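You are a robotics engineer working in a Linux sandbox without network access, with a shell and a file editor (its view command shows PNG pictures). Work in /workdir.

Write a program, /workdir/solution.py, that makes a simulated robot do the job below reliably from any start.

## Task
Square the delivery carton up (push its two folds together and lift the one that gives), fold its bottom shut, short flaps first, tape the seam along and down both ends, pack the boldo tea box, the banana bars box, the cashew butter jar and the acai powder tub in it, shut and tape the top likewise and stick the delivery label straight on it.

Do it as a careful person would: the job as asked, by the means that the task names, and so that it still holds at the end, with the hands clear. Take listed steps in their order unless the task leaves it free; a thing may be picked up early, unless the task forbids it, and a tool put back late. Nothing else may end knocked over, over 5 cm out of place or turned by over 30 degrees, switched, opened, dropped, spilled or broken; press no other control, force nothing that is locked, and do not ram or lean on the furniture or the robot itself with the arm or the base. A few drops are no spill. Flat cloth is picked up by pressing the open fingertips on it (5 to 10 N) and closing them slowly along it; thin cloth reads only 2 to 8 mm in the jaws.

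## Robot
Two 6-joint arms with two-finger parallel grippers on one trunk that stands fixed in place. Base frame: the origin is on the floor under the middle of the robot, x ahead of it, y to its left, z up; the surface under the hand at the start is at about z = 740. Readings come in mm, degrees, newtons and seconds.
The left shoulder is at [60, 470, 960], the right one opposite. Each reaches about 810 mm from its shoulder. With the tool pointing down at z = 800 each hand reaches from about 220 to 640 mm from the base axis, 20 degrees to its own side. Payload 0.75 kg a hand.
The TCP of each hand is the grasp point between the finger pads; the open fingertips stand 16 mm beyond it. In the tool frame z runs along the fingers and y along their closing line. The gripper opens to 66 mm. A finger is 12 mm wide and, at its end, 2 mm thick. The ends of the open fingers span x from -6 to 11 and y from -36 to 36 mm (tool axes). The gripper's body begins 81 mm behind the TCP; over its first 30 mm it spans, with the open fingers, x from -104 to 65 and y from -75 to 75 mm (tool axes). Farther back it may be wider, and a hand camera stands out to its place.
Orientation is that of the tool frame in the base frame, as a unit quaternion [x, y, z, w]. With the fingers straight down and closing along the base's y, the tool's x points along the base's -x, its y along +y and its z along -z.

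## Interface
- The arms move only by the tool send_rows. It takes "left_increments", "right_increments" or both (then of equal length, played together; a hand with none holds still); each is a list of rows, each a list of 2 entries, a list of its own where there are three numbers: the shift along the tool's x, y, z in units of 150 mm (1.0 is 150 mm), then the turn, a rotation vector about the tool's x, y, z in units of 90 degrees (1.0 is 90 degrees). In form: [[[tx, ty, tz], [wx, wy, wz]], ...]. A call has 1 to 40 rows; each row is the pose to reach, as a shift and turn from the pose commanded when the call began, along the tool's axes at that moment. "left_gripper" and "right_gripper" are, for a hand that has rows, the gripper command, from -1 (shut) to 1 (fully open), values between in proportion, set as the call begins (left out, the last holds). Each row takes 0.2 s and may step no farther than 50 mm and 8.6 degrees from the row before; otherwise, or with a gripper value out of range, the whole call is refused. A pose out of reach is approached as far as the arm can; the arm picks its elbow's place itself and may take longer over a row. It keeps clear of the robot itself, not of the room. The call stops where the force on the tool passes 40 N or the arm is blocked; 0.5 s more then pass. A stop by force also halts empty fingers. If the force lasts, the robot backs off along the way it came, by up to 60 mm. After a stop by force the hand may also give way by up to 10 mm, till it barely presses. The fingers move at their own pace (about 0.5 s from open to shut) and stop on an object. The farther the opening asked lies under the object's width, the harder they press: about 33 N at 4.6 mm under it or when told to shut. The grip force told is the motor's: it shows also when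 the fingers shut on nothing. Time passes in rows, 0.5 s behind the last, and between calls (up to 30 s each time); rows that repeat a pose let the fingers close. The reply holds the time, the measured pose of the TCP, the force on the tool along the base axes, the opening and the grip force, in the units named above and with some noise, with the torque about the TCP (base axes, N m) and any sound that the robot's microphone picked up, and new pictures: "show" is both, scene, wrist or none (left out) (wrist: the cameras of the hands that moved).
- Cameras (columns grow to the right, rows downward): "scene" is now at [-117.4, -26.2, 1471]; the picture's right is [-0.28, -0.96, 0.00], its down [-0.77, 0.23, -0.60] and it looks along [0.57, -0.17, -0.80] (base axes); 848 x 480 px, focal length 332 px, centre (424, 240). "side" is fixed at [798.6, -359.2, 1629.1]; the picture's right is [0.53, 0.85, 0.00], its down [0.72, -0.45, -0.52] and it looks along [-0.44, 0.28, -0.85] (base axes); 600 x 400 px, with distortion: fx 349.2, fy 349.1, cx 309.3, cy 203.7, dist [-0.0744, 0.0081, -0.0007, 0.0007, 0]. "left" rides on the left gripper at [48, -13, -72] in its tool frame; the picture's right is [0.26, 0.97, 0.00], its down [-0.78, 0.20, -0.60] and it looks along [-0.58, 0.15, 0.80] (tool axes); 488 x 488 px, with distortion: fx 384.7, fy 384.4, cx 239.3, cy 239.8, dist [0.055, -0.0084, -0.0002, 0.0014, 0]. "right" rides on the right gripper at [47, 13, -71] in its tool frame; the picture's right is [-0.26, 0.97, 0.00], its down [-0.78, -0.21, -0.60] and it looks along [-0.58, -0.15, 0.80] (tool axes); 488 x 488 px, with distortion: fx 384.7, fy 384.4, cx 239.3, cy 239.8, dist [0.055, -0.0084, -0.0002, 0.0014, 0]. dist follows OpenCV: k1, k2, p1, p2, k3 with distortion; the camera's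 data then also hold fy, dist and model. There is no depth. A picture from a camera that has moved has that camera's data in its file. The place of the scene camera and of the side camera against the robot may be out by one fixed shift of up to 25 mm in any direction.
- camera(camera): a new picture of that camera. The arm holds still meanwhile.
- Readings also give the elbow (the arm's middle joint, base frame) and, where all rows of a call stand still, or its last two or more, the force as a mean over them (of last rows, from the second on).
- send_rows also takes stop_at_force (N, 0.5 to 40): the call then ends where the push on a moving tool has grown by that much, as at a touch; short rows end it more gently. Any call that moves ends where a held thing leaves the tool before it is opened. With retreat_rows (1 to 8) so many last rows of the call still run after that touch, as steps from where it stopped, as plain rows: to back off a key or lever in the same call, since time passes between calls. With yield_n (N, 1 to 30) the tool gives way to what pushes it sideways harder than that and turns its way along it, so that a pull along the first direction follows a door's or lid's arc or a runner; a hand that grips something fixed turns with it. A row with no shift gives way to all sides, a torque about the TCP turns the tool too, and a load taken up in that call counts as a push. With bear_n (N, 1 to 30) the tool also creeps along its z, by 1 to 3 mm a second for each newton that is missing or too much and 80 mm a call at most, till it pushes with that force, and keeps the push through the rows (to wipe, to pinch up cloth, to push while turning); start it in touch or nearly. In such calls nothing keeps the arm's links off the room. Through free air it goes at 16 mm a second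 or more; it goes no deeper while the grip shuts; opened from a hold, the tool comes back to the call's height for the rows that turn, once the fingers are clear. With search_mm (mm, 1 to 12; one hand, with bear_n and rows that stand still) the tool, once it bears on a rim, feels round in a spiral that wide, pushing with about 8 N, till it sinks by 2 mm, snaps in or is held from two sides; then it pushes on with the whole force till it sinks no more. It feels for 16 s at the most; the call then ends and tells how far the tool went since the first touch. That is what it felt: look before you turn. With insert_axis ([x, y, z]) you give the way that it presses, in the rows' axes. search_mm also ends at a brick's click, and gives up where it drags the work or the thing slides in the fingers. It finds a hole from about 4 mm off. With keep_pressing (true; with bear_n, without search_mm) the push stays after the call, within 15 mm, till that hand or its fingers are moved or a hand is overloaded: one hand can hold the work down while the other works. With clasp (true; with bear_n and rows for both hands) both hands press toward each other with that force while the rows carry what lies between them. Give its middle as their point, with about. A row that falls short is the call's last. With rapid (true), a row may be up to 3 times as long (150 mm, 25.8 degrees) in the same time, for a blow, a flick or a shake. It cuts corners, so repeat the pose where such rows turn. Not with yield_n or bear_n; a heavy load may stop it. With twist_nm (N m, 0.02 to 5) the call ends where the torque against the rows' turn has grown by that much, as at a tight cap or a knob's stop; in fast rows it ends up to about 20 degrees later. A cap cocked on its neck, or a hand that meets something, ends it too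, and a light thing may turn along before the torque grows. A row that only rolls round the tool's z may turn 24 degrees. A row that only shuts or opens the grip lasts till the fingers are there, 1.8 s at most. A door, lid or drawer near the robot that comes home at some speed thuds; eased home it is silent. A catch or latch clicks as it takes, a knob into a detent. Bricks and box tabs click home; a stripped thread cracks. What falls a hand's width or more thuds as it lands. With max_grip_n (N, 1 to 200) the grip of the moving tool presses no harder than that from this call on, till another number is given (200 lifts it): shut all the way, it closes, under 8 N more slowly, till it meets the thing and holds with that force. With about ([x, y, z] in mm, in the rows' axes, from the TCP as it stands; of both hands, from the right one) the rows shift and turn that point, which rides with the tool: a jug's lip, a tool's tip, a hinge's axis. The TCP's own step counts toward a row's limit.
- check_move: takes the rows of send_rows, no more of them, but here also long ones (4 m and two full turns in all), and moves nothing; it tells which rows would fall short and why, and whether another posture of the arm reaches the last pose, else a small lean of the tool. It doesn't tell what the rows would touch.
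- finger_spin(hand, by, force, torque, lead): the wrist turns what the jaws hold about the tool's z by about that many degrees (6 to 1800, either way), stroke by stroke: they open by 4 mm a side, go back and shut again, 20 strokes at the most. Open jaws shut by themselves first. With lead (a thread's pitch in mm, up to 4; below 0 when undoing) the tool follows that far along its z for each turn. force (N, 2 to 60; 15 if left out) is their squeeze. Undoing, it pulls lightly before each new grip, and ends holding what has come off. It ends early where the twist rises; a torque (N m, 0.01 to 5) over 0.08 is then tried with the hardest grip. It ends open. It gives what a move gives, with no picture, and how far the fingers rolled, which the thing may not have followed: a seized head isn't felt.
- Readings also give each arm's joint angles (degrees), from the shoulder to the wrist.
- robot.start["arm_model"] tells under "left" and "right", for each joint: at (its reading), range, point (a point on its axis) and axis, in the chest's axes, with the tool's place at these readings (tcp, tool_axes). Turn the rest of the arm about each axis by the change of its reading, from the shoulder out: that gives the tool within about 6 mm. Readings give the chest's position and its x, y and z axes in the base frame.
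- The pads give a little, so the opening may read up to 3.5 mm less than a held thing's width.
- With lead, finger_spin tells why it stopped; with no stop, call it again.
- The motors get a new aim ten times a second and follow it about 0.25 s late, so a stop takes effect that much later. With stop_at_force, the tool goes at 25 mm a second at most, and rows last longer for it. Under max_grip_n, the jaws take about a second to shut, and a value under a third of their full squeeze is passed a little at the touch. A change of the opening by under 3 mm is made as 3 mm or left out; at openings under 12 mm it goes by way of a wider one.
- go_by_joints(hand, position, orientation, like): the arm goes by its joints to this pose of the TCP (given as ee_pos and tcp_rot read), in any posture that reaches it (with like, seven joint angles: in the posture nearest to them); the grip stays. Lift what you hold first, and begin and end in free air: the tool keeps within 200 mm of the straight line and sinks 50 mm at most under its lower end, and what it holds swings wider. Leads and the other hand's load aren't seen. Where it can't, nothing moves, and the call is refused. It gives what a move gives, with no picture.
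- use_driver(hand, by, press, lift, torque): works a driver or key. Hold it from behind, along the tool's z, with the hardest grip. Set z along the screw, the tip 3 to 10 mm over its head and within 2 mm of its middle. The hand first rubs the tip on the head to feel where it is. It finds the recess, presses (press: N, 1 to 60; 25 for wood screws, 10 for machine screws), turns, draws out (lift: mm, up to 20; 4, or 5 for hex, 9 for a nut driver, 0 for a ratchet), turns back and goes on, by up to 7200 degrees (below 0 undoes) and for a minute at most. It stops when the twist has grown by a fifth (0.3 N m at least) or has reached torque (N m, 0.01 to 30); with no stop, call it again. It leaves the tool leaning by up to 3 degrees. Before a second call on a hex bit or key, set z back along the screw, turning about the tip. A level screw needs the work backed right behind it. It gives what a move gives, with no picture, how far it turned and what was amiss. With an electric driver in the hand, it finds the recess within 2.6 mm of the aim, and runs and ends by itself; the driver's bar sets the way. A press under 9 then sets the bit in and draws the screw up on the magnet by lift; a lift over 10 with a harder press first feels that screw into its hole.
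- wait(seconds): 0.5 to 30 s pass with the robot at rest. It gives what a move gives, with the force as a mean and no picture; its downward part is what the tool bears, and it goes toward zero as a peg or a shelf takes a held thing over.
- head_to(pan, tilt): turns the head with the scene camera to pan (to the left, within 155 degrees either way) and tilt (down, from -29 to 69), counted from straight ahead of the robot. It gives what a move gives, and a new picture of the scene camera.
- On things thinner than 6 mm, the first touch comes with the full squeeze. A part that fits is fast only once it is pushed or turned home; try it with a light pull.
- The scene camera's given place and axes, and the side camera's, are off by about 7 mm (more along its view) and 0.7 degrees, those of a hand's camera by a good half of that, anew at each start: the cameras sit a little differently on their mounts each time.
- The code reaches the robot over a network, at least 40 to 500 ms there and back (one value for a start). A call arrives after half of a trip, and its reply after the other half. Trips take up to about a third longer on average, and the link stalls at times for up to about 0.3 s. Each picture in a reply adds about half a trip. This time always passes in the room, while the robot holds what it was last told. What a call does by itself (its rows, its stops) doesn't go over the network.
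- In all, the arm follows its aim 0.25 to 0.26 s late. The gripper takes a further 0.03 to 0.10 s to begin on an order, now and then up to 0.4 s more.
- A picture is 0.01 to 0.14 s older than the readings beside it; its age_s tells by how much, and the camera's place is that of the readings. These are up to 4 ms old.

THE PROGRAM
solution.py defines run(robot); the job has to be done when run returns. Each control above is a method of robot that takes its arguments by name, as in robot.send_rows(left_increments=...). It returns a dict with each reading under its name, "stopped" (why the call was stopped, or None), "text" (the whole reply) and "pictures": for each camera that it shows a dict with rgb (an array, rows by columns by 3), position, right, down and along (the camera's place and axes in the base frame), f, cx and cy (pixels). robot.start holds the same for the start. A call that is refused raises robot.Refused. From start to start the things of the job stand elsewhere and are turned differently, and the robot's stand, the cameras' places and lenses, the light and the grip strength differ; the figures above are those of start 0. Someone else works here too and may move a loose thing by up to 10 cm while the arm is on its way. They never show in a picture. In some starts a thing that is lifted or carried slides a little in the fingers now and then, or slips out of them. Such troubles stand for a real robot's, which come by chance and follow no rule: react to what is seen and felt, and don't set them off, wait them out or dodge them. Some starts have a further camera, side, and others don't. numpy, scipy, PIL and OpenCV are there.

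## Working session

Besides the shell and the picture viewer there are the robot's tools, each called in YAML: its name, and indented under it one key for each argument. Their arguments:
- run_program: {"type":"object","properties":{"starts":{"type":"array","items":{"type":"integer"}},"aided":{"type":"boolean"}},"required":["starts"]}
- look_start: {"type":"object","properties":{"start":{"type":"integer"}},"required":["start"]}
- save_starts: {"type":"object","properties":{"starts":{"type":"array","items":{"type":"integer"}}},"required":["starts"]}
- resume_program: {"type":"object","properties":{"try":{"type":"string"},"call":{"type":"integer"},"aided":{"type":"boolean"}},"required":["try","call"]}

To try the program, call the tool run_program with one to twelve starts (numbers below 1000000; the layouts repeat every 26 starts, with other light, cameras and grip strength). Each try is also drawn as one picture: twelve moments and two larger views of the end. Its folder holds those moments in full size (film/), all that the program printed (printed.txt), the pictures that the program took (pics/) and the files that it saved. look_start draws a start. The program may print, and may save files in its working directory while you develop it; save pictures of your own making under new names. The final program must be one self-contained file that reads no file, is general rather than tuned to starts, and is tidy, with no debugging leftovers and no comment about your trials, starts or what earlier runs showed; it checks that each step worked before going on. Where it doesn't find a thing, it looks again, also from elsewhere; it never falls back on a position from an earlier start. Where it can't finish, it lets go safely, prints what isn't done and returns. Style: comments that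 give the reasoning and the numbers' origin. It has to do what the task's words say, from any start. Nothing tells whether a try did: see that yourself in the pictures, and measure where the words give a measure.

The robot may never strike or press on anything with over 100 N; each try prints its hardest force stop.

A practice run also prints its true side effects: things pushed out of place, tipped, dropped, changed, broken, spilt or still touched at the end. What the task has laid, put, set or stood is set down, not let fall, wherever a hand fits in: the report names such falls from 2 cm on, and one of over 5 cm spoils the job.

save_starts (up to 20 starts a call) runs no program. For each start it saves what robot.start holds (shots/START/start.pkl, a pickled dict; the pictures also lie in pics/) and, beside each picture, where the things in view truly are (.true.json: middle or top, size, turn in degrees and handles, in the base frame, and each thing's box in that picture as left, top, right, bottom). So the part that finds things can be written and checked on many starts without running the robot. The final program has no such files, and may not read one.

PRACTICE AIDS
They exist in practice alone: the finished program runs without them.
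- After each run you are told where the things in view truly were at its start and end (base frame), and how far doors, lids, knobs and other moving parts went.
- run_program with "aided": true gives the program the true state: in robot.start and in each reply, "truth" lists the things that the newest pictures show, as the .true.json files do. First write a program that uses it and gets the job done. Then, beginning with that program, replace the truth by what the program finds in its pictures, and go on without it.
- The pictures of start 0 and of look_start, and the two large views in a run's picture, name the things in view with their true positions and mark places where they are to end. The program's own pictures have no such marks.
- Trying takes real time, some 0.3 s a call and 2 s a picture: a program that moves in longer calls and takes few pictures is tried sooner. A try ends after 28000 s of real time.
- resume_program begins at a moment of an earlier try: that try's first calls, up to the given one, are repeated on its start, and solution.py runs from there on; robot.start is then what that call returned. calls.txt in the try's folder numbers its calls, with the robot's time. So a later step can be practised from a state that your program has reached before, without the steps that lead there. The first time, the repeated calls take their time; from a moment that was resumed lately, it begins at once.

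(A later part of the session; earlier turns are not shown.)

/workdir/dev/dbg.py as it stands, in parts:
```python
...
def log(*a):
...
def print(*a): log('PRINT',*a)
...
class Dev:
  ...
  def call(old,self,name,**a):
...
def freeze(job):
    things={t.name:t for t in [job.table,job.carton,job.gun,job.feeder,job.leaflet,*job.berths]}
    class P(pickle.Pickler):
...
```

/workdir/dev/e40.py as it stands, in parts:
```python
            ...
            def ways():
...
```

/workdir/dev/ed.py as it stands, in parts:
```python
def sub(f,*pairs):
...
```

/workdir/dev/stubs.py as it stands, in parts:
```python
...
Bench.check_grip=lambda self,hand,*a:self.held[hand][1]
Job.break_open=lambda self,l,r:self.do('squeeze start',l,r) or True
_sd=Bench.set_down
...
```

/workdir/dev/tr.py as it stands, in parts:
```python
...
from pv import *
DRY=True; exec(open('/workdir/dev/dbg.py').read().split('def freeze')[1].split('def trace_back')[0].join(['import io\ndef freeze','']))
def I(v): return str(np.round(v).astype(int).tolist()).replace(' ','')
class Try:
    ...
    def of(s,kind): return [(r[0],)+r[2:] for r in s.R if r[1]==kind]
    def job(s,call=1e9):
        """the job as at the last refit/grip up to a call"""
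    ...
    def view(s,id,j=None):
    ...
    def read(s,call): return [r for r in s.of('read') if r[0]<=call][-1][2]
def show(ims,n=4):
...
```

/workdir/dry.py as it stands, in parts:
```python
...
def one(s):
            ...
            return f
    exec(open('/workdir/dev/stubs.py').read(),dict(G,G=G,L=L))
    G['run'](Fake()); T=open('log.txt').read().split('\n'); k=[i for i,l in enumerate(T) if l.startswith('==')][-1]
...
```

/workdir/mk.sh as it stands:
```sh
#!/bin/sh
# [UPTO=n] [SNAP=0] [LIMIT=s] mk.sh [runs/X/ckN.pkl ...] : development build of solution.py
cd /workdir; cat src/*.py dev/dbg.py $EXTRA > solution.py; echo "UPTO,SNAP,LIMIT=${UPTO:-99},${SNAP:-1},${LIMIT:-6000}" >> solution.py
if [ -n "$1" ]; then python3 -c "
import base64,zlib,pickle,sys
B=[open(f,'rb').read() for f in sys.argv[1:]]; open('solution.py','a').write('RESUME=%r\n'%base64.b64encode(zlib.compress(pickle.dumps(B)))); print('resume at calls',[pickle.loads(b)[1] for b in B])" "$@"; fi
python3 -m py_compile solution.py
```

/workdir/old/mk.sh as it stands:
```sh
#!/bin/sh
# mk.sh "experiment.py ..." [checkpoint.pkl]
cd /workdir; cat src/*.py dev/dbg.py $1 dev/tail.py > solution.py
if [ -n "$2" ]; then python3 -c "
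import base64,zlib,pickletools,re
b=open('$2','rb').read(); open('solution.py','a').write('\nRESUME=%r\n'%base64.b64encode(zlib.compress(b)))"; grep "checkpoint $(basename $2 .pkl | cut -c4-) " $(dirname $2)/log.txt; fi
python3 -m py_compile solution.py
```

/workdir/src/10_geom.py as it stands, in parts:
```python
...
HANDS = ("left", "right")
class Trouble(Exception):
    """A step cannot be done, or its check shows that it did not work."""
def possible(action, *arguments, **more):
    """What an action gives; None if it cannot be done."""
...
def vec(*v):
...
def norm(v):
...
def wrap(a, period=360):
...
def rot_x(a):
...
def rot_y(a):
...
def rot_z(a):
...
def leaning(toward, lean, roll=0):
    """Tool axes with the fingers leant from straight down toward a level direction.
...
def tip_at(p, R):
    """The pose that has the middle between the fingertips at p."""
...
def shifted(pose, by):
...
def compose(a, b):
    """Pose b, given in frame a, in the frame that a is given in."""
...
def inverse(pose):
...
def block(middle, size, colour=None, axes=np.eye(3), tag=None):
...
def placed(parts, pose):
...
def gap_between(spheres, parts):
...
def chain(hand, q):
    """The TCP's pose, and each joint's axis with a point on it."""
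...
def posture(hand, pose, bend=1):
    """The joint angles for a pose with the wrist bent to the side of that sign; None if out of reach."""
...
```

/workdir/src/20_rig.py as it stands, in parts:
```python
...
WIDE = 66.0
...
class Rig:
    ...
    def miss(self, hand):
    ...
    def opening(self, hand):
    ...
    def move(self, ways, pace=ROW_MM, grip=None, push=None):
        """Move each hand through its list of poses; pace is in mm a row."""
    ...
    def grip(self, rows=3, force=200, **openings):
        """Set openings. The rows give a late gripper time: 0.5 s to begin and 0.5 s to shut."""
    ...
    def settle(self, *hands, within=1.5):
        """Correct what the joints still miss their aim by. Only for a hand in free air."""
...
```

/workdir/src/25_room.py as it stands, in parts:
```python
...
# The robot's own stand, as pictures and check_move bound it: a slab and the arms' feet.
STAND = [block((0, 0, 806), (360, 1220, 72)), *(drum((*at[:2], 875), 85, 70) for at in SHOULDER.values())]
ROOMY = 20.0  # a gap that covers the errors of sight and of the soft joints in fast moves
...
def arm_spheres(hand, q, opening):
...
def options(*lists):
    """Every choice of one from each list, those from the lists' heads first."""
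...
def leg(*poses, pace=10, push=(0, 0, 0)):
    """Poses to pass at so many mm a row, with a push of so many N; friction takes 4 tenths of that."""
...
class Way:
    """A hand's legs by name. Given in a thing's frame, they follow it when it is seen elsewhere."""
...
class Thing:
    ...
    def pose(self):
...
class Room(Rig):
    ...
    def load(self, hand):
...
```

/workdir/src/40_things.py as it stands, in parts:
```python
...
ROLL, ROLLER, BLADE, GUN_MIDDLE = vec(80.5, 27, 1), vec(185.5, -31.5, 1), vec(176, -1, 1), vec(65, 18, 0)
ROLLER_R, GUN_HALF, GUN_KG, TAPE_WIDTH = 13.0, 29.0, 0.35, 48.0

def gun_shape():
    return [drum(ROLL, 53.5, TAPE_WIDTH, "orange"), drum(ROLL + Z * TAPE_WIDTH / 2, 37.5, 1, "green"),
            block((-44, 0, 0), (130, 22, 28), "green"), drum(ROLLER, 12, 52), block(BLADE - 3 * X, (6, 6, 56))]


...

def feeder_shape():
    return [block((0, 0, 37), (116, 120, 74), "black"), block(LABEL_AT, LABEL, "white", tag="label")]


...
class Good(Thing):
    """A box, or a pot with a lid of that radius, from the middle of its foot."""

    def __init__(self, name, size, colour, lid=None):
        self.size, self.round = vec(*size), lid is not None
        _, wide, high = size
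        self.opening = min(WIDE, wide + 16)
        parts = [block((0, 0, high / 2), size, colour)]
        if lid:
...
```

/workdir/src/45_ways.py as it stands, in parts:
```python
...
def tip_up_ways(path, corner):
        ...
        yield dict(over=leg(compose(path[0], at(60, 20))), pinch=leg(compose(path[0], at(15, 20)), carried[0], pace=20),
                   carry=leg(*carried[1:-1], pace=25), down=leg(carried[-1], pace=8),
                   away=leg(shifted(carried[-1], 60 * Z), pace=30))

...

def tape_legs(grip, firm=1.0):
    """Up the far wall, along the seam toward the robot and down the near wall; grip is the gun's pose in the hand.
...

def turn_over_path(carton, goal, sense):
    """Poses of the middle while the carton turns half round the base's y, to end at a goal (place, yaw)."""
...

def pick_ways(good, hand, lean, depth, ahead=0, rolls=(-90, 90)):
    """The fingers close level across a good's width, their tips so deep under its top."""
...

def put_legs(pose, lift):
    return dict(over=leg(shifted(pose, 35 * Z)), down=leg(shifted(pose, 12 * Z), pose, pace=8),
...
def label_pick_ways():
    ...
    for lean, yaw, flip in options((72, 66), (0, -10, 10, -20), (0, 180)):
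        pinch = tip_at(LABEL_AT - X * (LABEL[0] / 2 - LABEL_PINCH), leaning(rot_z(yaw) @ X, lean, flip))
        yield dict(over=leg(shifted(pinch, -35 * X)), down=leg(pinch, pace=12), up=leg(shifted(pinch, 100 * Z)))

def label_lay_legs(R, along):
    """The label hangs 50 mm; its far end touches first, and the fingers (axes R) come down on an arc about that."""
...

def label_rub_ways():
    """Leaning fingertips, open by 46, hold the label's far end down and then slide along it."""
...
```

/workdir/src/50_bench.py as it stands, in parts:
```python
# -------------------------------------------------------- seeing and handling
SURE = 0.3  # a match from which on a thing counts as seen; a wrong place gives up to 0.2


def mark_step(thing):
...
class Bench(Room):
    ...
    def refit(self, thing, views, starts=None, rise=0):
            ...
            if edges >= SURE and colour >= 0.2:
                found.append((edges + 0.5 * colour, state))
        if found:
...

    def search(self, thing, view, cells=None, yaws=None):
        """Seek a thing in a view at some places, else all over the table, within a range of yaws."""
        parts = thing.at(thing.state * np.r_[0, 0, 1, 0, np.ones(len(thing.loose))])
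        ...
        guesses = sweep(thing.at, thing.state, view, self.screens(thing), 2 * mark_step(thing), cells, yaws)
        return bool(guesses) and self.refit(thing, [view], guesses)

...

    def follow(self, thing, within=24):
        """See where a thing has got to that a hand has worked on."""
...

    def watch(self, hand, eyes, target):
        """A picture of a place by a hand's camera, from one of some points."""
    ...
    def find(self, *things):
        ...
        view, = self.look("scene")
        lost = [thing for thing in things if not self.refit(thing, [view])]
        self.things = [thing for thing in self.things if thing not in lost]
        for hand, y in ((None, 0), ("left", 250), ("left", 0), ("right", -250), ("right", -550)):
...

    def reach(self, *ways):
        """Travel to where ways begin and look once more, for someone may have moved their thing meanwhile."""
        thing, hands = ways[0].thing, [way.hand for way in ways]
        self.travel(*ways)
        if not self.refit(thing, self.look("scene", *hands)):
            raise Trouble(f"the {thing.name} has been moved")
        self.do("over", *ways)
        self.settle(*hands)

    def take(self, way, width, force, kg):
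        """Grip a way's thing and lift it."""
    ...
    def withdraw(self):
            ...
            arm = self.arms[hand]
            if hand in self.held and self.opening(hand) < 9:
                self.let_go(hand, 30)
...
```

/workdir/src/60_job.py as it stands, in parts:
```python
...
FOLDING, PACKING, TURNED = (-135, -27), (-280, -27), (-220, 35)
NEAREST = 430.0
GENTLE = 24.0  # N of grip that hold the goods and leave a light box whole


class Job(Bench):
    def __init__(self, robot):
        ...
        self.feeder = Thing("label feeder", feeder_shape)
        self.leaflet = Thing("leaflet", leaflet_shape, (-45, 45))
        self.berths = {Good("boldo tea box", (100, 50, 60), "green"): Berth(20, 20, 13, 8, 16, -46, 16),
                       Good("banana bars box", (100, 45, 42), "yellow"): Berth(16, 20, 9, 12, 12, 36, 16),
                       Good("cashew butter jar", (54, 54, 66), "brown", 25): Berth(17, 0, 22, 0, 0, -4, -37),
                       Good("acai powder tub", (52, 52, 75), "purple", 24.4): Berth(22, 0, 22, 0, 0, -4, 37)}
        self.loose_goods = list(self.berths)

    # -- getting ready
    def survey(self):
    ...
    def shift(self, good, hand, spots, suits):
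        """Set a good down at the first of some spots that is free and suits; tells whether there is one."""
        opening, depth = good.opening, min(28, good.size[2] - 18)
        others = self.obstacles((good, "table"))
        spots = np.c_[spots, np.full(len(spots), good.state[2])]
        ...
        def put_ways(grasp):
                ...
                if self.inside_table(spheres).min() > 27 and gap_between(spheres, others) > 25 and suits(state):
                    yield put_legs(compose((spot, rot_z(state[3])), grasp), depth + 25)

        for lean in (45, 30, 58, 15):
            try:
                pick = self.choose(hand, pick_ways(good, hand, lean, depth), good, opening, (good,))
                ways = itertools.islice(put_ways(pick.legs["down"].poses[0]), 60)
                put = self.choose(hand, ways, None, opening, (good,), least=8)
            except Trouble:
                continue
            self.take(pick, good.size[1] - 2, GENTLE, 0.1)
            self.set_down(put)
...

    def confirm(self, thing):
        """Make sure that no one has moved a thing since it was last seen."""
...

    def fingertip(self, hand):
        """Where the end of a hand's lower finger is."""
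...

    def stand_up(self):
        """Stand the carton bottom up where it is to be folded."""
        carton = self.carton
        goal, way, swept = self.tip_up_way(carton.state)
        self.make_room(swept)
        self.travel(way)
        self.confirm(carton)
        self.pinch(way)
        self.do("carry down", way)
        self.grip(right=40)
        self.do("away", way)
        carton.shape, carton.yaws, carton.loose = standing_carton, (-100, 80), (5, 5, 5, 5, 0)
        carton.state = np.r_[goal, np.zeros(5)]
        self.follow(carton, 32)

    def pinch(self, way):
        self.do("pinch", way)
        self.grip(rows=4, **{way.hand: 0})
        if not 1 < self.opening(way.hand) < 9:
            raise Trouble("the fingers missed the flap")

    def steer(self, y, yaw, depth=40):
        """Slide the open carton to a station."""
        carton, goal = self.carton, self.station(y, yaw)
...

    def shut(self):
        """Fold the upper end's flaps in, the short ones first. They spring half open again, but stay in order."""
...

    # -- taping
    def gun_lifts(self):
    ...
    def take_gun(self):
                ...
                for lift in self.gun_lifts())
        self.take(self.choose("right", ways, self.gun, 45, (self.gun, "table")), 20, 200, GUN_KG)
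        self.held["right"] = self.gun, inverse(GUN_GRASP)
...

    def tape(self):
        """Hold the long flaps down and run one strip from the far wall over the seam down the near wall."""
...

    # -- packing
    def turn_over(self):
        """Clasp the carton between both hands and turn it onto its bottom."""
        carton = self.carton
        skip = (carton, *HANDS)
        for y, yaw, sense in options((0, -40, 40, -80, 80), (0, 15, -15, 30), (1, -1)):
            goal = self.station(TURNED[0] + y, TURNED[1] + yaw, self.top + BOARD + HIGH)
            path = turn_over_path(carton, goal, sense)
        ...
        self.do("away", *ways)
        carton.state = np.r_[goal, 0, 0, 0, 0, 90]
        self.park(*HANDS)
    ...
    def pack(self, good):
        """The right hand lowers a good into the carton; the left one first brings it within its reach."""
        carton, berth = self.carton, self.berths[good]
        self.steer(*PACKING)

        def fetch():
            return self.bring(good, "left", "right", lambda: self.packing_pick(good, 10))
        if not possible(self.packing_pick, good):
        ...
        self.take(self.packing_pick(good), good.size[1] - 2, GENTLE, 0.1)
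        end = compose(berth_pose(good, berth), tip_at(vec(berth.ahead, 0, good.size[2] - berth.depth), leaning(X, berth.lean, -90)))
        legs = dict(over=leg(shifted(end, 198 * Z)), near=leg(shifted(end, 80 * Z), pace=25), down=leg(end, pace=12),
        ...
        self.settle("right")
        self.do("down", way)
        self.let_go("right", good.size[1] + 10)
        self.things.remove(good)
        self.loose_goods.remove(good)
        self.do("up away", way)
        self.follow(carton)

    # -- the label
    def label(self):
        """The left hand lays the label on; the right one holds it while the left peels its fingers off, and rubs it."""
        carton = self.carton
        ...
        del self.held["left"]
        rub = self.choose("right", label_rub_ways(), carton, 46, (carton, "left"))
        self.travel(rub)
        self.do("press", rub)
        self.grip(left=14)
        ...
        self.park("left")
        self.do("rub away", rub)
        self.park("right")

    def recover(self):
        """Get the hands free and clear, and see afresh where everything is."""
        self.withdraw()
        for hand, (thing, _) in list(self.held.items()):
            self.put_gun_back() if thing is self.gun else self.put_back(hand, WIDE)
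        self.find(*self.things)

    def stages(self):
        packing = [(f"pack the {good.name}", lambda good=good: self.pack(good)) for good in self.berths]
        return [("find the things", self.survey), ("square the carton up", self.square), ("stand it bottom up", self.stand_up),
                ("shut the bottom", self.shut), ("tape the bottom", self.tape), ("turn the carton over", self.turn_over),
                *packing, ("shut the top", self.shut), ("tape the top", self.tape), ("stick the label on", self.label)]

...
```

```bash
cd /workdir; cp -r src /tmp/src_081; cat > /tmp/e1.py <<'E'
import sys; sys.path.insert(0,'/workdir/dev')
from ed import *
W='/workdir/src/45_ways.py'; J='/workdir/src/60_job.py'; B='/workdir/src/50_bench.py'; T='/workdir/src/40_things.py'
cut(W,'def tape_legs','def turn_over_path','''def tape_legs(grip, height, firmer=0, pried=0):
    """Up the far wall, along the seam toward the robot and down the near wall, 45 mm on each.

    grip: the gun's pose in the hand; height: of the seam; firmer: N more on the walls; pried: degrees
    by which the handle has turned in the jaws. The tape sticks from about 4 N on. The roller passes
    the two edges in the air, or it would catch; the tape bridges 25 mm.
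    """
    def pressing(along_n, up_n, *places, pace=6):
        force, poses = vec(along_n, 0, up_n), []
        for along, up, handle in places:
            axes = rot_y(handle) @ rot_x(90)
            torque = (np.cross(axes @ ROLLER, force) + np.cross(axes @ GUN_MIDDLE, 9.81 * GUN_KG * Z))[1] / 1000
            # The wrist gives 7.5 degrees a N m; over 0.62 N m the handle pries the jaws and turns by 26 more.
            twist = 7.5 * torque + np.sign(torque) * max(pried * (abs(along_n) > 2), 26 * (abs(torque) - 0.62))
            poses.append(compose((vec(along, 0, BOARD + up) - axes @ ROLLER, rot_y(twist) @ axes), inverse(grip)))
        return leg(*poses, pace=pace, push=force / 0.6)

    def low(along, up):
        """A flat handle gives the wall little lever, but the hand's rail has to stay above the robot's stand."""
        return along, up, max(10, 15 + 0.35 * (834 - height - min(up, -12)))

    def cut(handle, up=-48):
        blade = (rot_y(handle) @ rot_x(90) @ (BLADE - ROLLER))[0]
        return pressing(min(5, 190 / handle), 0, (-END - max(ROLLER_R, blade), up, handle), pace=12)
    r, wall, far, near = ROLLER_R, END + ROLLER_R, -5.3 - firmer, 5.5 + firmer
    return dict(
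        over=pressing(0, 0, (wall + 15, 30, 94)), behind=pressing(0, 0, (wall + 12, -46, 94), pace=25),
        stick=pressing(far, 0, (wall, -48, 94), (wall, -36, 94), pace=4), climb=pressing(far, 1, (wall, -10, 94)),
        ease=pressing(-1, 0, (wall, -10, 94)), mount=pressing(0, 1, (wall - 3, 19, 94), (96, 21, 95)),
        begin=pressing(-1, -8, (96, r, 95), (50, r, 97)), run=pressing(-1, -8, (-65, r, 90), pace=12),
        edge=pressing(-1, -7, (-97, r, 88)),
        dip=pressing(0, -2, *np.linspace((-97, r, 88), low(-97, r), 8), pace=25),
        dismount=pressing(0, 0, low(-END, 18), low(-wall - 3, 16), low(-wall - 9, 4), low(-wall - 6, -4)),
        lean=pressing(near, 0, low(-wall, -11), pace=4), upper=pressing(near, -1, low(-wall, -28), pace=4),
        lower=pressing(near, -1, low(-wall, -45), pace=4),
        cut0=cut(36), cut1=cut(48), cut2=cut(58), cut3=cut(66), cut4=cut(66, -62),
        away=pressing(0, 0, (-END - 50, -50, 62), (-END - 50, 60, 62), pace=20))


''')
cut(W,'def pick_ways','def put_legs','''def pick_ways(good, hand, lean, depth, ahead=0, rolls=(-90, 90), skews=(0,)):
    """The fingers close level across a good's width, or so many degrees askew, their tips so deep under its top."""
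    yaw = wrap(bearing(hand, good.state) - good.state[3])
    ends = (0, 180) if abs(yaw) < 90 else (180, 0)
    yaws = yaw + vec(0, 20, -20, 40, -40, 60, -60, 85, -85) if good.round else np.add.outer(skews, ends).ravel()
    for roll, yaw in itertools.product(rolls, yaws):
        toward = rot_z(yaw) @ X
        grasp = tip_at(toward * ahead + Z * (good.size[2] - depth), leaning(toward, lean, roll))
        yield dict(over=leg(shifted(grasp, (depth + 35) * Z)), down=leg(grasp, pace=20),
                   up=leg(shifted(grasp, 45 * Z), pace=20))


def shift_picks(good, hand):
    """Sets of ways to pick a good up that is only to be moved. Askew, a hand reaches a box that lies far out and crosswise."""
    for skews, lean in itertools.product(((0,), (10, -10), (20, -20)), (45, 30, 58, 15)):
        if skews == (0,) or not good.round:
            yield pick_ways(good, hand, lean, good.depth, skews=skews)


''')
cut(W,'def label_rub_ways',None,'''def label_press_ways():
    """Fingertips, open by 46, hold the label's far end down and then dab along it; rubbing would drag the carton."""
    for lean, roll in options((-25, -18, 0, 25), (90, -90)):
        def at(along, up=0):
            return tip_at(LABEL_PLACE + vec(along, 0, BOARD + 2 + up), leaning(X, lean, roll))
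        dabs = np.linspace(48, -46, 6)
        legs = dict(over=leg(at(dabs[0], 35)), press=leg(at(dabs[0]), push=-20 * Z))
        for k, (last, along) in enumerate(zip(dabs, dabs[1:])):
            legs.update({f"hop{k}": leg(at(last, 12), at(along, 12)), f"dab{k}": leg(at(along), pace=6, push=-16 * Z)})
        yield dict(legs, away=leg(at(dabs[-1], 40), pace=20))


''')
sub(T,'''    """A box, or a pot with a lid of that radius, from the middle of its foot."""

    def __init__(self, name, size, colour, lid=None):
        self.size, self.round = vec(*size), lid is not None
        _, wide, high = size
        self.opening = min(WIDE, wide + 16)
''','''    """A box, or a pot with a lid of that radius, from the middle of its foot. Squeeze: the N that hold it and leave it whole."""

    def __init__(self, name, size, colour, squeeze, lid=None):
        self.size, self.squeeze, self.round = vec(*size), squeeze, lid is not None
        _, wide, high = size
        self.opening, self.depth = min(WIDE, wide + 18), min(28, high - 18)
''')
sub(J,'''GENTLE = 24.0  # N of grip that hold the goods and leave a light box whole
''','',
'"green"): B','"green", 12): B','"yellow"): B','"yellow", 20): B','"brown", 25): B','"brown", 24, 25): B','"purple", 24.4): B','"purple", 20, 24.4): B',
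'''        opening, depth = good.opening, min(28, good.size[2] - 18)
''','',
'grasp), depth + 25)','grasp), good.depth + 25)',
'''        for lean in (45, 30, 58, 15):
            try:
                pick = self.choose(hand, pick_ways(good, hand, lean, depth), good, opening, (good,))''','''        for picks in shift_picks(good, hand):
            try:
                pick = self.choose(hand, picks, good, good.opening, (good,))''',
'ways, None, opening, (good,), least=8','ways, None, good.opening, (good,), least=8',
'self.take(pick, good.size[1] - 2, GENTLE, 0.1)','self.take(pick, good.size[1], good.squeeze, 0.1)',
'good.size[1] - 2, GENTLE, 0.1','good.size[1] - 2, good.squeeze, 0.1')
cut(J,'    def tape(self):','    # -- packing','''    def roll(self, names, firmer=0):
        """Go along legs of the taping; tells whether tape came off the roll, which is heard about once a second."""
        before = len(self.heard)
        for name in names.split():
            pried = 3.3 * max(0, self.opening("right") - HANDLE)  # the jaws part by 0.3 mm a degree
            self.do(name, Way("right", tape_legs(self.held["right"][1], self.carton.state[2], firmer, pried), self.carton))
        return "rip" in self.heard[before:]

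    def gun_has_slid(self, by):
        self.held["right"] = self.gun, compose(self.held["right"][1], (by * X, np.eye(3)))

    def tape_far_end(self):
        """Start the strip on the far wall and bring it onto the seam; tells whether it took."""
        self.roll("behind")
        self.settle("right")
        firmer = next((firmer for firmer in FIRMER if self.roll("stick", firmer)), None)
        self.heard = []
        self.roll("climb ease", firmer or 0)
        for _ in range(3):
            self.roll("mount")
            if norm(self.miss("right")[:2]) < 6:
                break
            self.gun_has_slid(7)  # it has caught on the edge, so it hangs lower than was thought
        return self.roll("begin") and firmer is not None

    def tape_seam(self):
        """Run on to the near edge. The height of the hand meanwhile shows whether the gun has slid in the jaws."""
        self.roll("run")
        p, R = compose(self.pose("right"), self.held["right"][1])
        high = (p + R @ ROLLER)[2] - (self.carton.state[2] + BOARD + ROLLER_R)
        self.gun_has_slid(high if abs(high) > 4 else 0)
        self.roll("edge dip")

    def tape_near_end(self):
        """Run the strip down the near wall and cut it; tells whether it came there unbroken and took."""
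        self.roll("dismount")
        for firmer in FIRMER:
            took = self.roll("lean upper", firmer) and "snap" not in self.heard and self.roll("lower", firmer)
            if took or "snap" in self.heard:
                break
        self.heard = []
        for cut in range(5):
            if "snap" not in self.heard:
                self.roll(f"cut{cut}")
        self.roll("away")
        return took

    def tape(self):
        """Hold the long flaps down and run one strip from the far wall over the seam down the near wall."""
        carton = self.carton
        hold = self.plan("left", hold_shut_ways(), carton, WIDE, (carton, "right"))
        self.park("right")
        self.reach(hold)
        self.do("near press", hold)
        if self.miss("left")[2] > 8:
            raise Trouble("the flaps do not shut")
        self.see_flaps(90, 90, 90, 90)
        self.find(self.gun)
        self.take_gun()
        legs = tape_legs(inverse(GUN_GRASP), carton.state[2])
        self.travel(self.choose("right", [legs], carton, None, (carton, "left", "stand"), least=-10))
        self.check_grip("right", vec(3, 1, 3, 1, 4, 1), "scene", "left")
        far = self.tape_far_end()
        self.do("away", hold)  # from here on the roller keeps the flaps down
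        self.park("left")
        self.tape_seam()
        self.sprung = (90,) * 4
        down = self.choose("left", hold_down_ways(), carton, WIDE, (carton,))
        self.travel(down)
        self.do("press", down)
        near = self.tape_near_end()
        self.do("away", down)
        self.park("left")
        self.put_gun_back()
        self.follow(carton)
        if not (far and near):
            raise Trouble("the tape did not take from end to end")

''')
sub(J,'NEAREST = 430.0\n','NEAREST = 430.0\nFIRMER = 0, 1.3, 2.6  # N more on a wall for each new go, where the tape does not take\n',
"rub = self.choose(\"right\", label_rub_ways(), carton, 46, (carton, \"left\"))\n        self.travel(rub)\n        self.do(\"press\", rub)","press = self.choose(\"right\", label_press_ways(), carton, 46, (carton, \"left\"))\n        self.travel(press)\n        self.do(\"press\", press)",
'self.do("rub away", rub)','self.do(" ".join(list(press.legs)[2:]), press)','and rubs it.','and presses it on.',
'45, (self.gun, "table")), 20, 200','45, (self.gun, "table")), HANDLE, 200')
sub(T,'ROLLER_R, GUN_HALF, GUN_KG, TAPE_WIDTH = 13.0, 29.0, 0.35, 48.0','ROLLER_R, HANDLE, GUN_HALF, GUN_KG, TAPE_WIDTH = 13.0, 21.8, 29.0, 0.35, 48.0','(130, 22, 28)','(130, HANDLE, 28)')
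sub('/workdir/src/25_room.py','(360, 1220, 72))','(360, 1220, 72), tag="stand")')
E
python3 /tmp/e1.py; cd dev; cat > /tmp/st.py <<'E'
from tr import *
import importlib
T=Try('081_start8'); old={}; 
for f in sorted(glob.glob('/tmp/src_081/*.py')): exec(open(f).read(),old)
for c in (260,650):
    j=T.job(c); g=inverse(GUN_GRASP)
    for L in (old['tape_legs'](g),tape_legs(g,j.carton.state[2]),tape_legs(g,j.carton.state[2],1.3,10)):
        w=Way('right',L,j.carton); b=j.arms['right'].q[4]
        print(I(j.carton.state[:4]),*['%s%s'%(n,I([gap_between(arm_spheres('right',posture('right',p,b),22),STAND) for p in w.poses(n)][-2:])) for n in L if n in('dismount','lean','descend','upper','lower','cut0','cut1')], I(posture('right',w.poses('lean')[0],b)))
E
PYTHONPATH=. python3 /tmp/st.py
```

```text
Traceback (most recent call last):
  File "/tmp/st.py", line 1, in <module>
    from tr import *
  File "/workdir/dev/tr.py", line 2, in <module>
    from pv import *
  File "/workdir/dev/pv.py", line 2, in <module>
    for f in sorted(glob.glob('/workdir/src/*.py')): exec(compile(open(f).read(),f,'exec'))
                                                     ~~~~^^^^^^^^^^^^^^^^^^^^^^^^^^^^^^^^^^
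  File "/workdir/src/10_geom.py", line 6, in <module>
    import cv2
ModuleNotFoundError: No module named 'cv2'
```

```bash
cd /workdir/dev; python3 - < /tmp/st.py
```

```text
[427,-128,916,-24] dismount[71,70] lean[70] descend[69,68] cut0[69] cut1[71] [84,7,136,23,-54,-88]
[427,-128,916,-24] dismount[64,56] lean[49] upper[32] lower[15] cut0[70] cut1[72] [88,16,135,26,-63,-97]
[427,-128,916,-24] dismount[64,56] lean[49] upper[32] lower[15] cut0[70] cut1[72] [88,16,135,26,-63,-107]
[431,-145,843,-27] dismount[30,22] lean[19] descend[4,-4] cut0[4] cut1[30] [84,21,137,22,-69,-83]
[431,-145,843,-27] dismount[9,1] lean[-6] upper[-6] lower[-7] cut0[11] cut1[41] [87,27,135,25,-73,-88]
[431,-145,843,-27] dismount[9,1] lean[-4] upper[-6] lower[-7] cut0[11] cut1[38] [87,27,135,25,-73,-98]
```

```bash
cd /workdir; cat > /tmp/e2.py <<'E'
import sys; sys.path.insert(0,'/workdir/dev')
from ed import *
W='/workdir/src/45_ways.py'; J='/workdir/src/60_job.py'; B='/workdir/src/50_bench.py'; T='/workdir/src/40_things.py'
sub(W,'834 - height','837 - height')
sub(B,'''SURE = 0.3  # a match from which on a thing counts as seen; a wrong place gives up to 0.2
''','''SURE = 0.3    # a match from which on a thing counts as seen
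STRAY = 110.0  # how far someone may have moved a thing
''',
'''                found.append((edges + 0.5 * colour, state))''','''                found.append((edges + 0.5 * colour + 0.04 * (start is thing.state), state))''',
'''        return bool(guesses) and self.refit(thing, [view], guesses)''','''        return self.refit(thing, [view, *more], [thing.state, *guesses])''',
'''def search(self, thing, view, cells=None, yaws=None):
        """Seek a thing in a view at some places, else all over the table, within a range of yaws."""''','''def search(self, thing, view, cells=None, yaws=None, more=()):
        """Seek a thing in a view at some places, else all over the table, within a range of yaws; more views help to fit it."""''')
cut(B,'    def follow(','    def watch(','''    def follow(self, thing, within=24, hands=()):
        """See where a thing has got to, with the head's camera and those of some hands; tells how far off it was."""
        view, *more = self.look("scene", *hands)
        before = thing.state
        yaws = before[3] + np.clip(thing.yaws - np.mean(thing.yaws), -min(30, within / 2), min(30, within / 2))
        if not self.search(thing, view, cells_round(before[:2], within, 4 + within / 60), tuple(yaws), more):
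            raise Trouble(f"the {thing.name} is not where it should be")
        return norm(thing.state[:2] - before[:2]) + abs(thing.state[3] - before[3])

    def confirm(self, thing, hands=()):
        """Make sure that no one has moved a thing since it was last seen."""
        if self.follow(thing, STRAY, hands) > 12:
            raise Trouble(f"the {thing.name} has been moved")

''')
sub(B,'''        lost = [thing for thing in things if not self.refit(thing, [view])]
''','''        lost = [thing for thing in things if not self.refit(thing, [view]) or thing.loose]
''')
cut(B,'    def reach(','    def take(','''    def reach(self, *ways):
        """Travel to where ways begin, and look once more from there before the hands close in."""
        thing, hands = ways[0].thing, [way.hand for way in ways]
        self.travel(*ways)
        self.settle(*hands)
        self.confirm(thing, hands)
        self.do("over", *ways)
        self.settle(*hands)

''')
cut(J,'    def confirm(','    def fingertip(','')
sub(J,'''        self.loose_goods = list(self.berths)
''','''        self.loose_goods = list(self.berths)
        self.sprung = ()  # the angles that the standing carton's upper flaps take when they are let go
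''')
cut(J,'    def stand_up(','    def pinch(','''    def stand_up(self):
        """Stand the carton bottom up where it is to be folded."""
        carton = self.carton
        if carton.shape is lying_carton:
            goal, way, swept = self.tip_up_way(carton.state)
            self.make_room(swept)
            self.travel(way)
            self.confirm(carton)
            self.pinch(way)
            self.do("lift", way)
            self.check_pinch("right")
            carton.shape, carton.yaws, carton.loose = standing_carton, (-100, 80), (5, 5, 5, 5, 0)
            carton.state, self.sprung = np.r_[goal, np.zeros(5)], (0,) * 4
            self.do("carry down", way)
            self.grip(right=40)
            self.do("away", way)
        self.follow(carton, 32)

    def check_pinch(self, hand):
        if not 1 < self.opening(hand) < 9:
            raise Trouble("the fingers do not hold the flap")

''')
sub(J,'''        if not 1 < self.opening(way.hand) < 9:
            raise Trouble("the fingers missed the flap")
''','''        self.check_pinch(way.hand)
''')
sub(W,'''                   carry=leg(*carried[1:-1], pace=25), down=leg(carried[-1], pace=8),
''','''                   lift=leg(*carried[1:3], pace=25), carry=leg(*carried[3:-1], pace=25), down=leg(carried[-1], pace=8),
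''')
cut(J,'    def shut(self):','    # -- taping','''    def fold_short_flaps(self):
        """Fold both short flaps, and the left long one far enough to keep them down; gives the right hand's way that holds them."""
        carton = self.carton
        self.steer(*FOLDING, 40 if self.loose_goods else 64)
        near = self.plan("left", fold_near_ways(), carton, 36, (NEAR, "right"))
        far = self.plan("right", fold_far_ways(), carton, 44, (FAR, NEAR, "left"), least=-3)
        self.make_room(self.swept(near), self.swept(far))
        self.reach(near, far)
        self.do("near", near, far)
        self.settle(*HANDS)
        self.do("tip lean flat", near, far)
        self.sprung = 54, 0, 52, 0
        self.do("away", far)
        self.see_flaps(54, 0, 94, 0)
        hold = self.choose("right", hold_shorts_ways(), carton, WIDE, (FAR, NEAR), least=-3)
        self.move(dict(right=hold.poses("over")), 25, dict(right=WIDE))
        self.settle("right")
        self.do("press hold", hold)
        self.do("away", near)
        self.see_flaps(90, 0, 90, 0)
        pinch = self.choose("left", break_left_ways(), carton, 30, (carton,))
        self.travel(pinch)
        self.pinch(pinch)
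        self.do("turn back", pinch)
        self.sprung = 85, 35, 85, 0
        self.grip(left=30)
        self.do("away", pinch)
        self.see_flaps(90, 35, 90, 0)
        return hold

    def shut(self):
        """Fold the upper end's flaps in, the short ones first. The long ones spring half open again, but keep those down."""
        carton = self.carton
        hold = None if self.sprung[LEFT] else self.fold_short_flaps()
        if not self.sprung[RIGHT]:
            left = self.choose("left", fold_left_ways(), carton, WIDE, (carton,))
            self.travel(left)
            self.do("down near", left)
            self.sprung = 88, 52, 88, 0
            if hold:
                self.do("away", hold)
            self.see_flaps(90, 90, 90, 0)
            right = self.choose("right", fold_right_ways(), carton, 36, (carton,))
            self.travel(right)
            self.do("near", right)
            self.settle("right")
            self.do("tip lean flat", left, right)
            self.sprung = 88, 52, 88, 52
            self.call("wait", seconds=4)
            self.do("away", left, right)
        self.park(*HANDS)
        self.see_flaps(*self.sprung)
        views = self.look("scene")
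        for side in SIDES:
            self.scan(carton, views, 4 + side, (self.sprung[side], 0))
        self.sprung = tuple(carton.state[4:8]) if min(carton.state[4:8]) == 0 else self.sprung
        if 0 in self.sprung:
            raise Trouble("a flap still stands up")

''')
cut(J,'    def turn_over(self):','        skip = (carton, *HANDS)','''    def turn_over(self):
        """Clasp the carton between both hands and turn it onto its bottom."""
        carton = self.carton
        if carton.state[8]:
            return self.follow(carton, 40)
''')
sub(J,'carton.state = np.r_[goal, 0, 0, 0, 0, 90]','carton.state, self.sprung = np.r_[goal, 0, 0, 0, 0, 90], (0,) * 4')
cut(J,'''
        def fetch():''','        end = compose(berth_pose','''        for _ in range(3):
            if not possible(self.packing_pick, good):
                self.park("right")
                if not self.bring(good, "left", "right", lambda: self.packing_pick(good, 10)):
                    way = self.plan("left", itertools.chain(*shift_picks(good, "left")), good, good.opening, (good,))
                    self.make_room(self.swept(way), but=good)
        self.take(self.packing_pick(good), good.size[1] - 2, good.squeeze, 0.1)
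''')
sub(J,'''        self.do("down", way)
        self.let_go("right", good.size[1] + 10)
''','''        self.do("down", way)
        if self.miss("right")[2] > 10:
            self.do("up away", way)
            raise Trouble(f"the {good.name} does not go in")
        self.let_go("right", good.size[1] + 10)
''','''        self.do("up away", way)
        self.follow(carton)
''','''        self.do("up away", way)
        self.follow(carton, hands=("right",))
''','''        carton, berth = self.carton, self.berths[good]
        self.steer(*PACKING)
''','''        carton, berth = self.carton, self.berths[good]
        if good not in self.loose_goods:
            return
        self.steer(*PACKING)
''','''        self.find(*self.things)
''','''        self.carton.state[4:4 + len(self.sprung)] = self.sprung
        possible(self.find, *self.things)  # what is not found now fails the step that needs it
''')
sub('/workdir/dev/stubs.py','yaws=None):','yaws=None,more=()):',"Job.break_open","_roll=Job.roll; Job.roll=lambda *a:_roll(*a) or True\nJob.break_open")
E
python3 /tmp/e2.py; grep -n "def possible" -A8 src/10_geom.py; ./mk.sh; time ./dry.py 19 0 8 14
```

```text
23:def possible(action, *arguments, **more):
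24-    """What an action gives; None if it cannot be done."""
25-    try:
26-        return action(*arguments, **more)
27-    except Trouble:
28-        return None
29-
30-
31-def vec(*v):
19: == 12 stick the label on #326 t757 real 17 shifts 5 | END #354 t815 real 18
0: == 12 stick the label on #328 t784 real 19 shifts 5 | END #356 t841 real 20
8: == 12 stick the label on #344 t800 real 25 shifts 6 | END #372 t857 real 25
14: == 12 stick the label on #344 t806 real 20 shifts 6 | END #372 t864 real 20
real	0m44.028s
user	1m24.388s
sys	0m0.139s
```

```bash
cd /workdir; cat > /tmp/e3.py <<'E'
import sys; sys.path.insert(0,'/workdir/dev')
from ed import *
W='/workdir/src/45_ways.py'; J='/workdir/src/60_job.py'; B='/workdir/src/50_bench.py'; T='/workdir/src/40_things.py'
sub(J,'''        self.sprung = tuple(carton.state[4:8]) if min(carton.state[4:8]) == 0 else self.sprung
        if 0 in self.sprung:
            raise''','''        if 0 in carton.state[4:8]:
            self.sprung = self.sprung[FAR], carton.state[4 + LEFT], self.sprung[NEAR], carton.state[4 + RIGHT]
            raise''')
cut(J,'    def label(self):','    def recover(','''    def take_label(self):
        """Pinch the label's end and lift it off the feeder."""
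        label = self.label
        self.park(*HANDS)
        self.follow(self.feeder, STRAY)
        label.state = np.r_[compose(self.feeder.pose, (LABEL_AT, np.eye(3)))[0], self.feeder.state[3]]
        self.follow(label, 50)
        pick = self.choose("left", label_pick_ways(), label, 24, (self.feeder,))
        self.reach(pick)
        self.do("down", pick)
        self.grip(left=0)
        self.do("up", pick)
        self.held["left"] = self.hanging_label, inverse(pick.legs["down"].poses[0])

    def stick_label(self):
        """The left hand lays the label on; the right one holds it while the left peels its fingers off, and presses it on."""
        carton, label, lay = self.carton, self.label, None
        if not self.labelled:
            if "left" not in self.held:
                self.take_label()
            lay = self.choose("left", label_lay_ways(self.held["left"][1][1].T), carton, None, (carton,))
            self.reach(lay)
            if paint(self.look("scene")[0], placed(self.load("left"), self.pose("left")))[0] < 0.15:
                del self.held["left"]
                raise Trouble("the label has not come along")
            self.do("lay", lay)
            del self.held["left"]
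            self.labelled = True
        press = self.choose("right", label_press_ways(), carton, 46, (carton, "left"))
        self.travel(press)
        self.do("press", press)
        if lay:
            self.grip(left=14)
            self.do("peel away", lay)
            self.park("left")
        self.do(" ".join(list(press.legs)[2:]), press)
        self.park(*HANDS)
        self.follow(carton, 40)
        label.state = np.r_[compose(carton.pose, (LABEL_PLACE + BOARD * Z, np.eye(3)))[0], carton.state[3]]
        self.follow(label, 30)
        if abs(label.state[3] - carton.state[3]) > 8:
            raise Trouble("the label is not straight")

''')
sub(J,'"stick the label on", self.label)','"stick the label on", self.stick_label)',
'''        for hand, (thing, _) in list(self.held.items()):
            self.put_gun_back() if thing is self.gun else self.put_back(hand, WIDE)
''','''        for hand, (thing, _) in list(self.held.items()):
            if thing is self.gun:
                self.put_gun_back()
            elif thing in self.berths:
                self.put_back(hand, WIDE)
''','''        self.leaflet = Thing(''','''        self.label, self.hanging_label = Thing("label", label_shape), Thing("label in hand", hanging_label_shape)
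        self.leaflet = Thing(''','''        self.sprung = ()  #''','''        self.labelled = False
        self.sprung = ()  #''')
sub(B,'if hand in self.held and self.opening(hand) < 9:','if arm.load and self.opening(hand) < 9:')
sub(T,'''def feeder_shape():
    return [block((0, 0, 37), (116, 120, 74), "black"), block(LABEL_AT, LABEL, "white", tag="label")]
''','''def label_shape():
    return [block((0, 0, 0), LABEL, "white")]


def hanging_label_shape():
    """Held by its near end, it droops by 30 degrees."""
    return [block((0, 0, -24), LABEL - 14 * X, "white", rot_y(30))]


def feeder_shape():
    return [block((0, 0, 37), (116, 120, 74), "black"), *placed(label_shape(), (LABEL_AT, np.eye(3)))]
''')
sub(W,'tip_at(LABEL_AT - X * (LABEL[0] / 2 - LABEL_PINCH)','tip_at(X * (LABEL_PINCH - LABEL[0] / 2)')
cut(W,'def label_lay_legs','def label_press_ways','''def label_lay_ways(R):
    """The label hangs 50 mm; its far end touches first, and the fingers (axes R) come down on an arc about that."""
    free = LABEL[0] - LABEL_PINCH

    def at(z, steeper=0, back=0):
        x = LABEL[0] / 2 - np.sqrt(free ** 2 - min(z, 51) ** 2) - back
        return tip_at(LABEL_PLACE + vec(x, 0, BOARD + z), rot_y(steeper) @ R)
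    yield dict(over=leg(at(75)), lay=leg(at(52), at(40), at(28, 2), at(15, 5), at(3, 8), pace=6),
               peel=leg(at(4, 8, 12), at(10, 8, 35), pace=4), away=leg(at(50, 8, 70), pace=25))


''')
s=open('/workdir/dev/dbg.py').read().replace('job.leaflet,*job.berths','job.leaflet,job.label,job.hanging_label,*job.berths'); open('/workdir/dev/dbg.py','w').write(s)
E
python3 /tmp/e3.py; ./mk.sh; cd dev; python3 - <<'E'
from tr import *
import re
for n in ('081_start0','081_start8','081_start14'):
    T=Try(n); L=open(T.d+'/log.txt').read(); L=L[L.index('== 12'):]
    ids=[eval(m) for m in re.findall(r'see [a-z ]+(\[[\d, ]+\])',L)]
    j=T.job(ids[0][1]); lab=j.label
    for V in ([T.view(pickle.load(open(T.d+'/ck12.pkl','rb'))[1],j)],[T.view(i,j) for i in ids[0]]):
        lab.state=s=np.r_[compose(j.feeder.pose,(LABEL_AT,np.eye(3)))[0],j.feeder.state[3]]; j.look=lambda *c:V; t=time.time()
        print(possible(j.follow,lab,110),lab.state-s,'%.2f'%match(V,lab.parts,j.screens(lab),mark_step(lab))[0],'%.1fs'%(time.time()-t),end=' | ')
    j=T.job(ids[1][1]); v=T.view(ids[1][0],j); print('hang',paint(v,placed(placed(hanging_label_shape(),j.held['left'][1]),j.pose('left'))),'none',paint(V[0],placed(placed(hanging_label_shape(),j.held['left'][1]),j.pose('left'))))
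    j.held={}; v=T.view([r[0] for r in T.of('view') if r[1]=='scene'][-1],j); j.look=lambda *c:[v]; t=time.time(); print(possible(j.follow,j.carton,110),j.carton.state,'%.1fs'%(time.time()-t)); c=j.carton; lab=j.label
    lab.state=s=np.r_[compose(c.pose,(LABEL_PLACE+BOARD*Z,np.eye(3)))[0],c.state[3]]; print(possible(j.follow,lab,30),lab.state-s,match([v],lab.parts,j.screens(lab),mark_step(lab)),paint(v,lab.parts))
E
```

```text
0.4561670794349433 [0.3 0.2 0.  0.1] 0.65 0.1s | 2.714911841731597 [2.2 0.5 0.  0.5] 0.63 0.1s | hang [0.4] none [0.]
64.15402258551612 [ 375.4 -116.4  842.1  -17.4   90.3   89.4   90.    87.7   90. ] 0.5s
4.672524791949035 [-3.4 -0.1  0.   1.3] [0.7] [0.9]
1.1823957067639503 [ 1.1  0.1  0.  -0. ] 0.65 0.1s | 2.8277178323672256 [ 2.7 -0.2  0.  -0.1] 0.61 0.1s | hang [0.2] none [0.]
59.81055557645623 [ 385.6 -120.1  843.   -14.9   89.8   89.9   90.    88.1   90. ] 0.5s
6.203636237511119 [-5.2 -2.1  0.   0.6] [0.6] [0.6]
0.8708016526746833 [ 0.1 -0.6  0.  -0.3] 0.70 0.1s | 1.1996909453916196 [ 0.7 -0.6  0.  -0.3] 0.63 0.1s | hang [0.2] none [0.]
66.4290076521556 [ 416.8 -118.7  843.9  -19.9   90.    89.1   90.    87.7   90. ] 0.5s
1.9201416364209831 [-1.3 -0.8  0.  -0.4] [0.7] [0.7]
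```

```bash
cd /workdir/dev; python3 - <<'E'
from tr import *
import re
ims=[]
for n in ('081_start0','081_start8','081_start14'):
    T=Try(n); L=open(T.d+'/log.txt').read(); L=L[L.index('== 12'):]
    ids=[eval(m) for m in re.findall(r'see [a-z ]+(\[[\d, ]+\])',L)]
    j=T.job(ids[1][1]); P=placed(placed(hanging_label_shape(),j.held['left'][1]),j.pose('left'))
    for i in ids[1]:
        v=T.view(i,j); pts=seen_marks(v,P,[],8)[2]; a=np.ascontiguousarray(v.rgb[:,:,::-1]); k=4 if v.name=='scene' else .6
        a=cv2.resize(a,None,fx=k,fy=k)
        for p in v.project(pts): cv2.circle(a,(p*k).astype(int).tolist(),1,(255,0,0),-1)
        if v.name=='scene':
            u,w=(v.project(P[0].middle)*k).astype(int); a=a[w-146:w+147,u-146:u+147]
            q=P[0].middle+np.array([(x,0,0) for x in(-30,-10,10,30)])@P[0].axes.T; print(np.round(100*(look_up(v.tones,v.project(q))-v.white)).astype(int).tolist())
        ims.append(a)
show(ims,6)
E
```

```text
[[-112, 49, 0], [-93, 57, 2], [-100, 55, 1], [-6, -2, -2]]
[[-87, 67, 5], [-88, 69, 5], [-95, 66, 3], [3, -4, -4]]
[[-109, 52, 5], [-123, 84, 10], [-128, 98, 12], [-96, 39, -1]]
```

View /workdir/v/a.png

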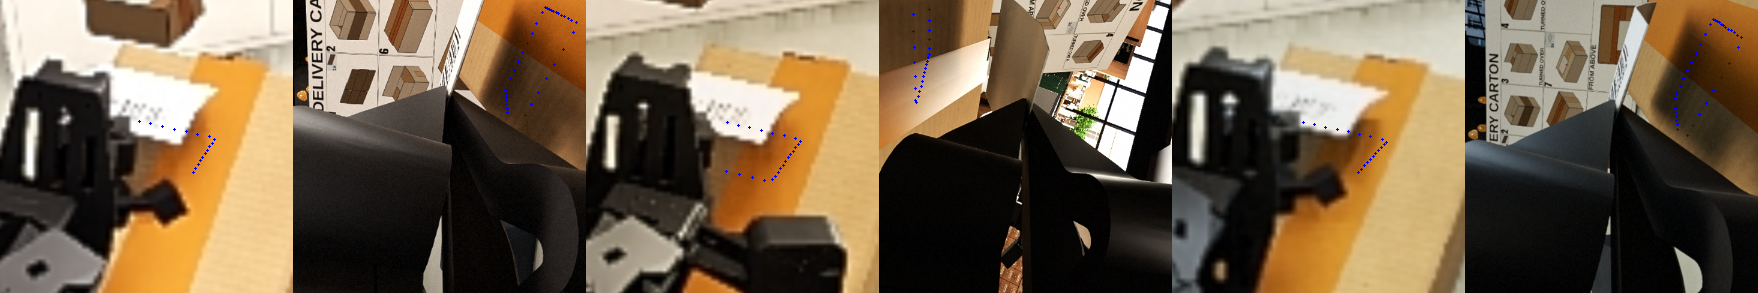

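```bash
cd /workdir/dev; python3 - <<'E'
from tr import *
import re
ims=[]
for n in ('081_start0','081_start8','081_start14'):
    T=Try(n); L=open(T.d+'/log.txt').read(); L=L[L.index('== 12'):]
    ids=[eval(m) for m in re.findall(r'see [a-z ]+(\[[\d, ]+\])',L)]
    j=T.job(ids[1][1]); P=placed(placed(placed(hanging_label_shape(),(LABEL_AT,np.eye(3))),j.held['left'][1]),j.pose('left'))
    v=T.view(ids[1][0],j); pts=seen_marks(v,P,[],8)[2]; k=4; a=cv2.resize(np.ascontiguousarray(v.rgb[:,:,::-1]),None,fx=k,fy=k)
    for p in v.project(pts): cv2.circle(a,(p*k).astype(int).tolist(),1,(255,0,0),-1)
    u,w=(v.project(P[0].middle)*k).astype(int); ims.append(a[w-100:w+100,u-120:u+120]); print(paint(v,P))
show(ims,6)
E
```

```text
[0.7]
[0.5]
[0.6]
```

View /workdir/v/a.png

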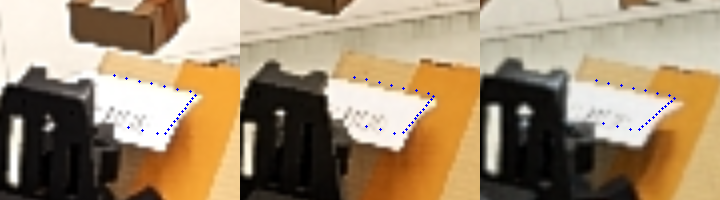

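```bash
cd /workdir; sed -i 's/self.pose("left")))\[0\] < 0.15/self.pose("left")))[0] < 0.25/' src/60_job.py; ./mk.sh; timeout 560 ./dry.py | grep -v "== 12.*| END" | cut -c1-200; echo done
```

```text
0: == 12 stick the label on #328 t784 real 19 shifts 5 |   EXC AttributeError: type object 'V' has no attribute 'shows' < paint:952 < stick_label:2248 < go:2424
  EXC AttributeError: type object 'V' has no attribute 'shows' < paint:952 < stick_label:2248 < go:2424 < run:2294 < run:2431
END #338 t803 real 20
1: == 12 stick the label on #344 t809 real 19 shifts 6 (same) o attribute 'shows' < paint:952 < stick_label:2248 < go:2424
2: == 12 stick the label on #339 t820 real 19 shifts 6 (same) o attribute 'shows' < paint:952 < stick_label:2248 < go:2424
3: == 12 stick the label on #361 t845 real 20 shifts 8 (same) o attribute 'shows' < paint:952 < stick_label:2248 < go:2424
4: == 12 stick the label on #374 t862 real 25 shifts 8 (same) o attribute 'shows' < paint:952 < stick_label:2248 < go:2424
5: == 12 stick the label on #337 t796 real 19 shifts 6 (same) o attribute 'shows' < paint:952 < stick_label:2248 < go:2424
6: == 12 stick the label on #352 t839 real 26 shifts 7 (same) o attribute 'shows' < paint:952 < stick_label:2248 < go:2424
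7: == 12 stick the label on #366 t850 real 20 shifts 8 |   EXC sol.Trouble: the left hand has no room or reach for its next move < choose:625 < choose:2370 < take_label:2233 < stick_label:2245 < go:24
  WHY left ['over', 'down', 'up'] 0 reachable of 16 []
    [('over', 691), ('down', 691), ('up', 687)]
    [('over', 691), ('down', 691), ('up', 687)]
END #367 t853 real 20
8: == 12 stick the label on #344 t800 real 24 shifts 6 (same) o attribute 'shows' < paint:952 < stick_label:2248 < go:2424
9: == 12 stick the label on #317 t736 real 18 shifts 4 (same) o attribute 'shows' < paint:952 < stick_label:2248 < go:2424
10: == 12 stick the label on #336 t795 real 20 shifts 5 (same) o attribute 'shows' < paint:952 < stick_label:2248 < go:2424
11: == 12 stick the label on #336 t791 real 22 shifts 5 (same) o attribute 'shows' < paint:952 < stick_label:2248 < go:2424
12: == 12 stick the label on #336 t794 real 25 shifts 6 (same) o attribute 'shows' < paint:952 < stick_label:2248 < go:2424
13: == 12 stick the label on #372 t866 real 23 shifts 9 (same) o attribute 'shows' < paint:952 < stick_label:2248 < go:2424
14: == 12 stick the label on #344 t806 real 22 shifts 6 (same) o attribute 'shows' < paint:952 < stick_label:2248 < go:2424
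15: == 12 stick the label on #340 t803 real 25 shifts 6 (same) < choose:2370 < take_label:2233 < stick_label:2245 < go:2424
16: == 12 stick the label on #333 t792 real 31 shifts 5 (same) o attribute 'shows' < paint:952 < stick_label:2248 < go:2424
17: == 12 stick the label on #346 t823 real 40 shifts 7 (same) o attribute 'shows' < paint:952 < stick_label:2248 < go:2424
18: == 12 stick the label on #341 t808 real 29 shifts 6 (same) o attribute 'shows' < paint:952 < stick_label:2248 < go:2424
19: == 12 stick the label on #326 t757 real 25 shifts 5 (same) o attribute 'shows' < paint:952 < stick_label:2248 < go:2424
20: == 12 stick the label on #335 t800 real 32 shifts 6 (same) o attribute 'shows' < paint:952 < stick_label:2248 < go:2424
21: == 12 stick the label on #351 t820 real 28 shifts 7 (same) o attribute 'shows' < paint:952 < stick_label:2248 < go:2424
22: == 12 stick the label on #363 t846 real 30 shifts 7 (same) o attribute 'shows' < paint:952 < stick_label:2248 < go:2424
23: == 12 stick the label on #347 t809 real 27 shifts 7 (same) o attribute 'shows' < paint:952 < stick_label:2248 < go:2424
24: == 12 stick the label on #334 t798 real 29 shifts 5 (same) o attribute 'shows' < paint:952 < stick_label:2248 < go:2424
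25: == 12 stick the label on #336 t791 real 27 shifts 6 (same) o attribute 'shows' < paint:952 < stick_label:2248 < go:2424
done
```

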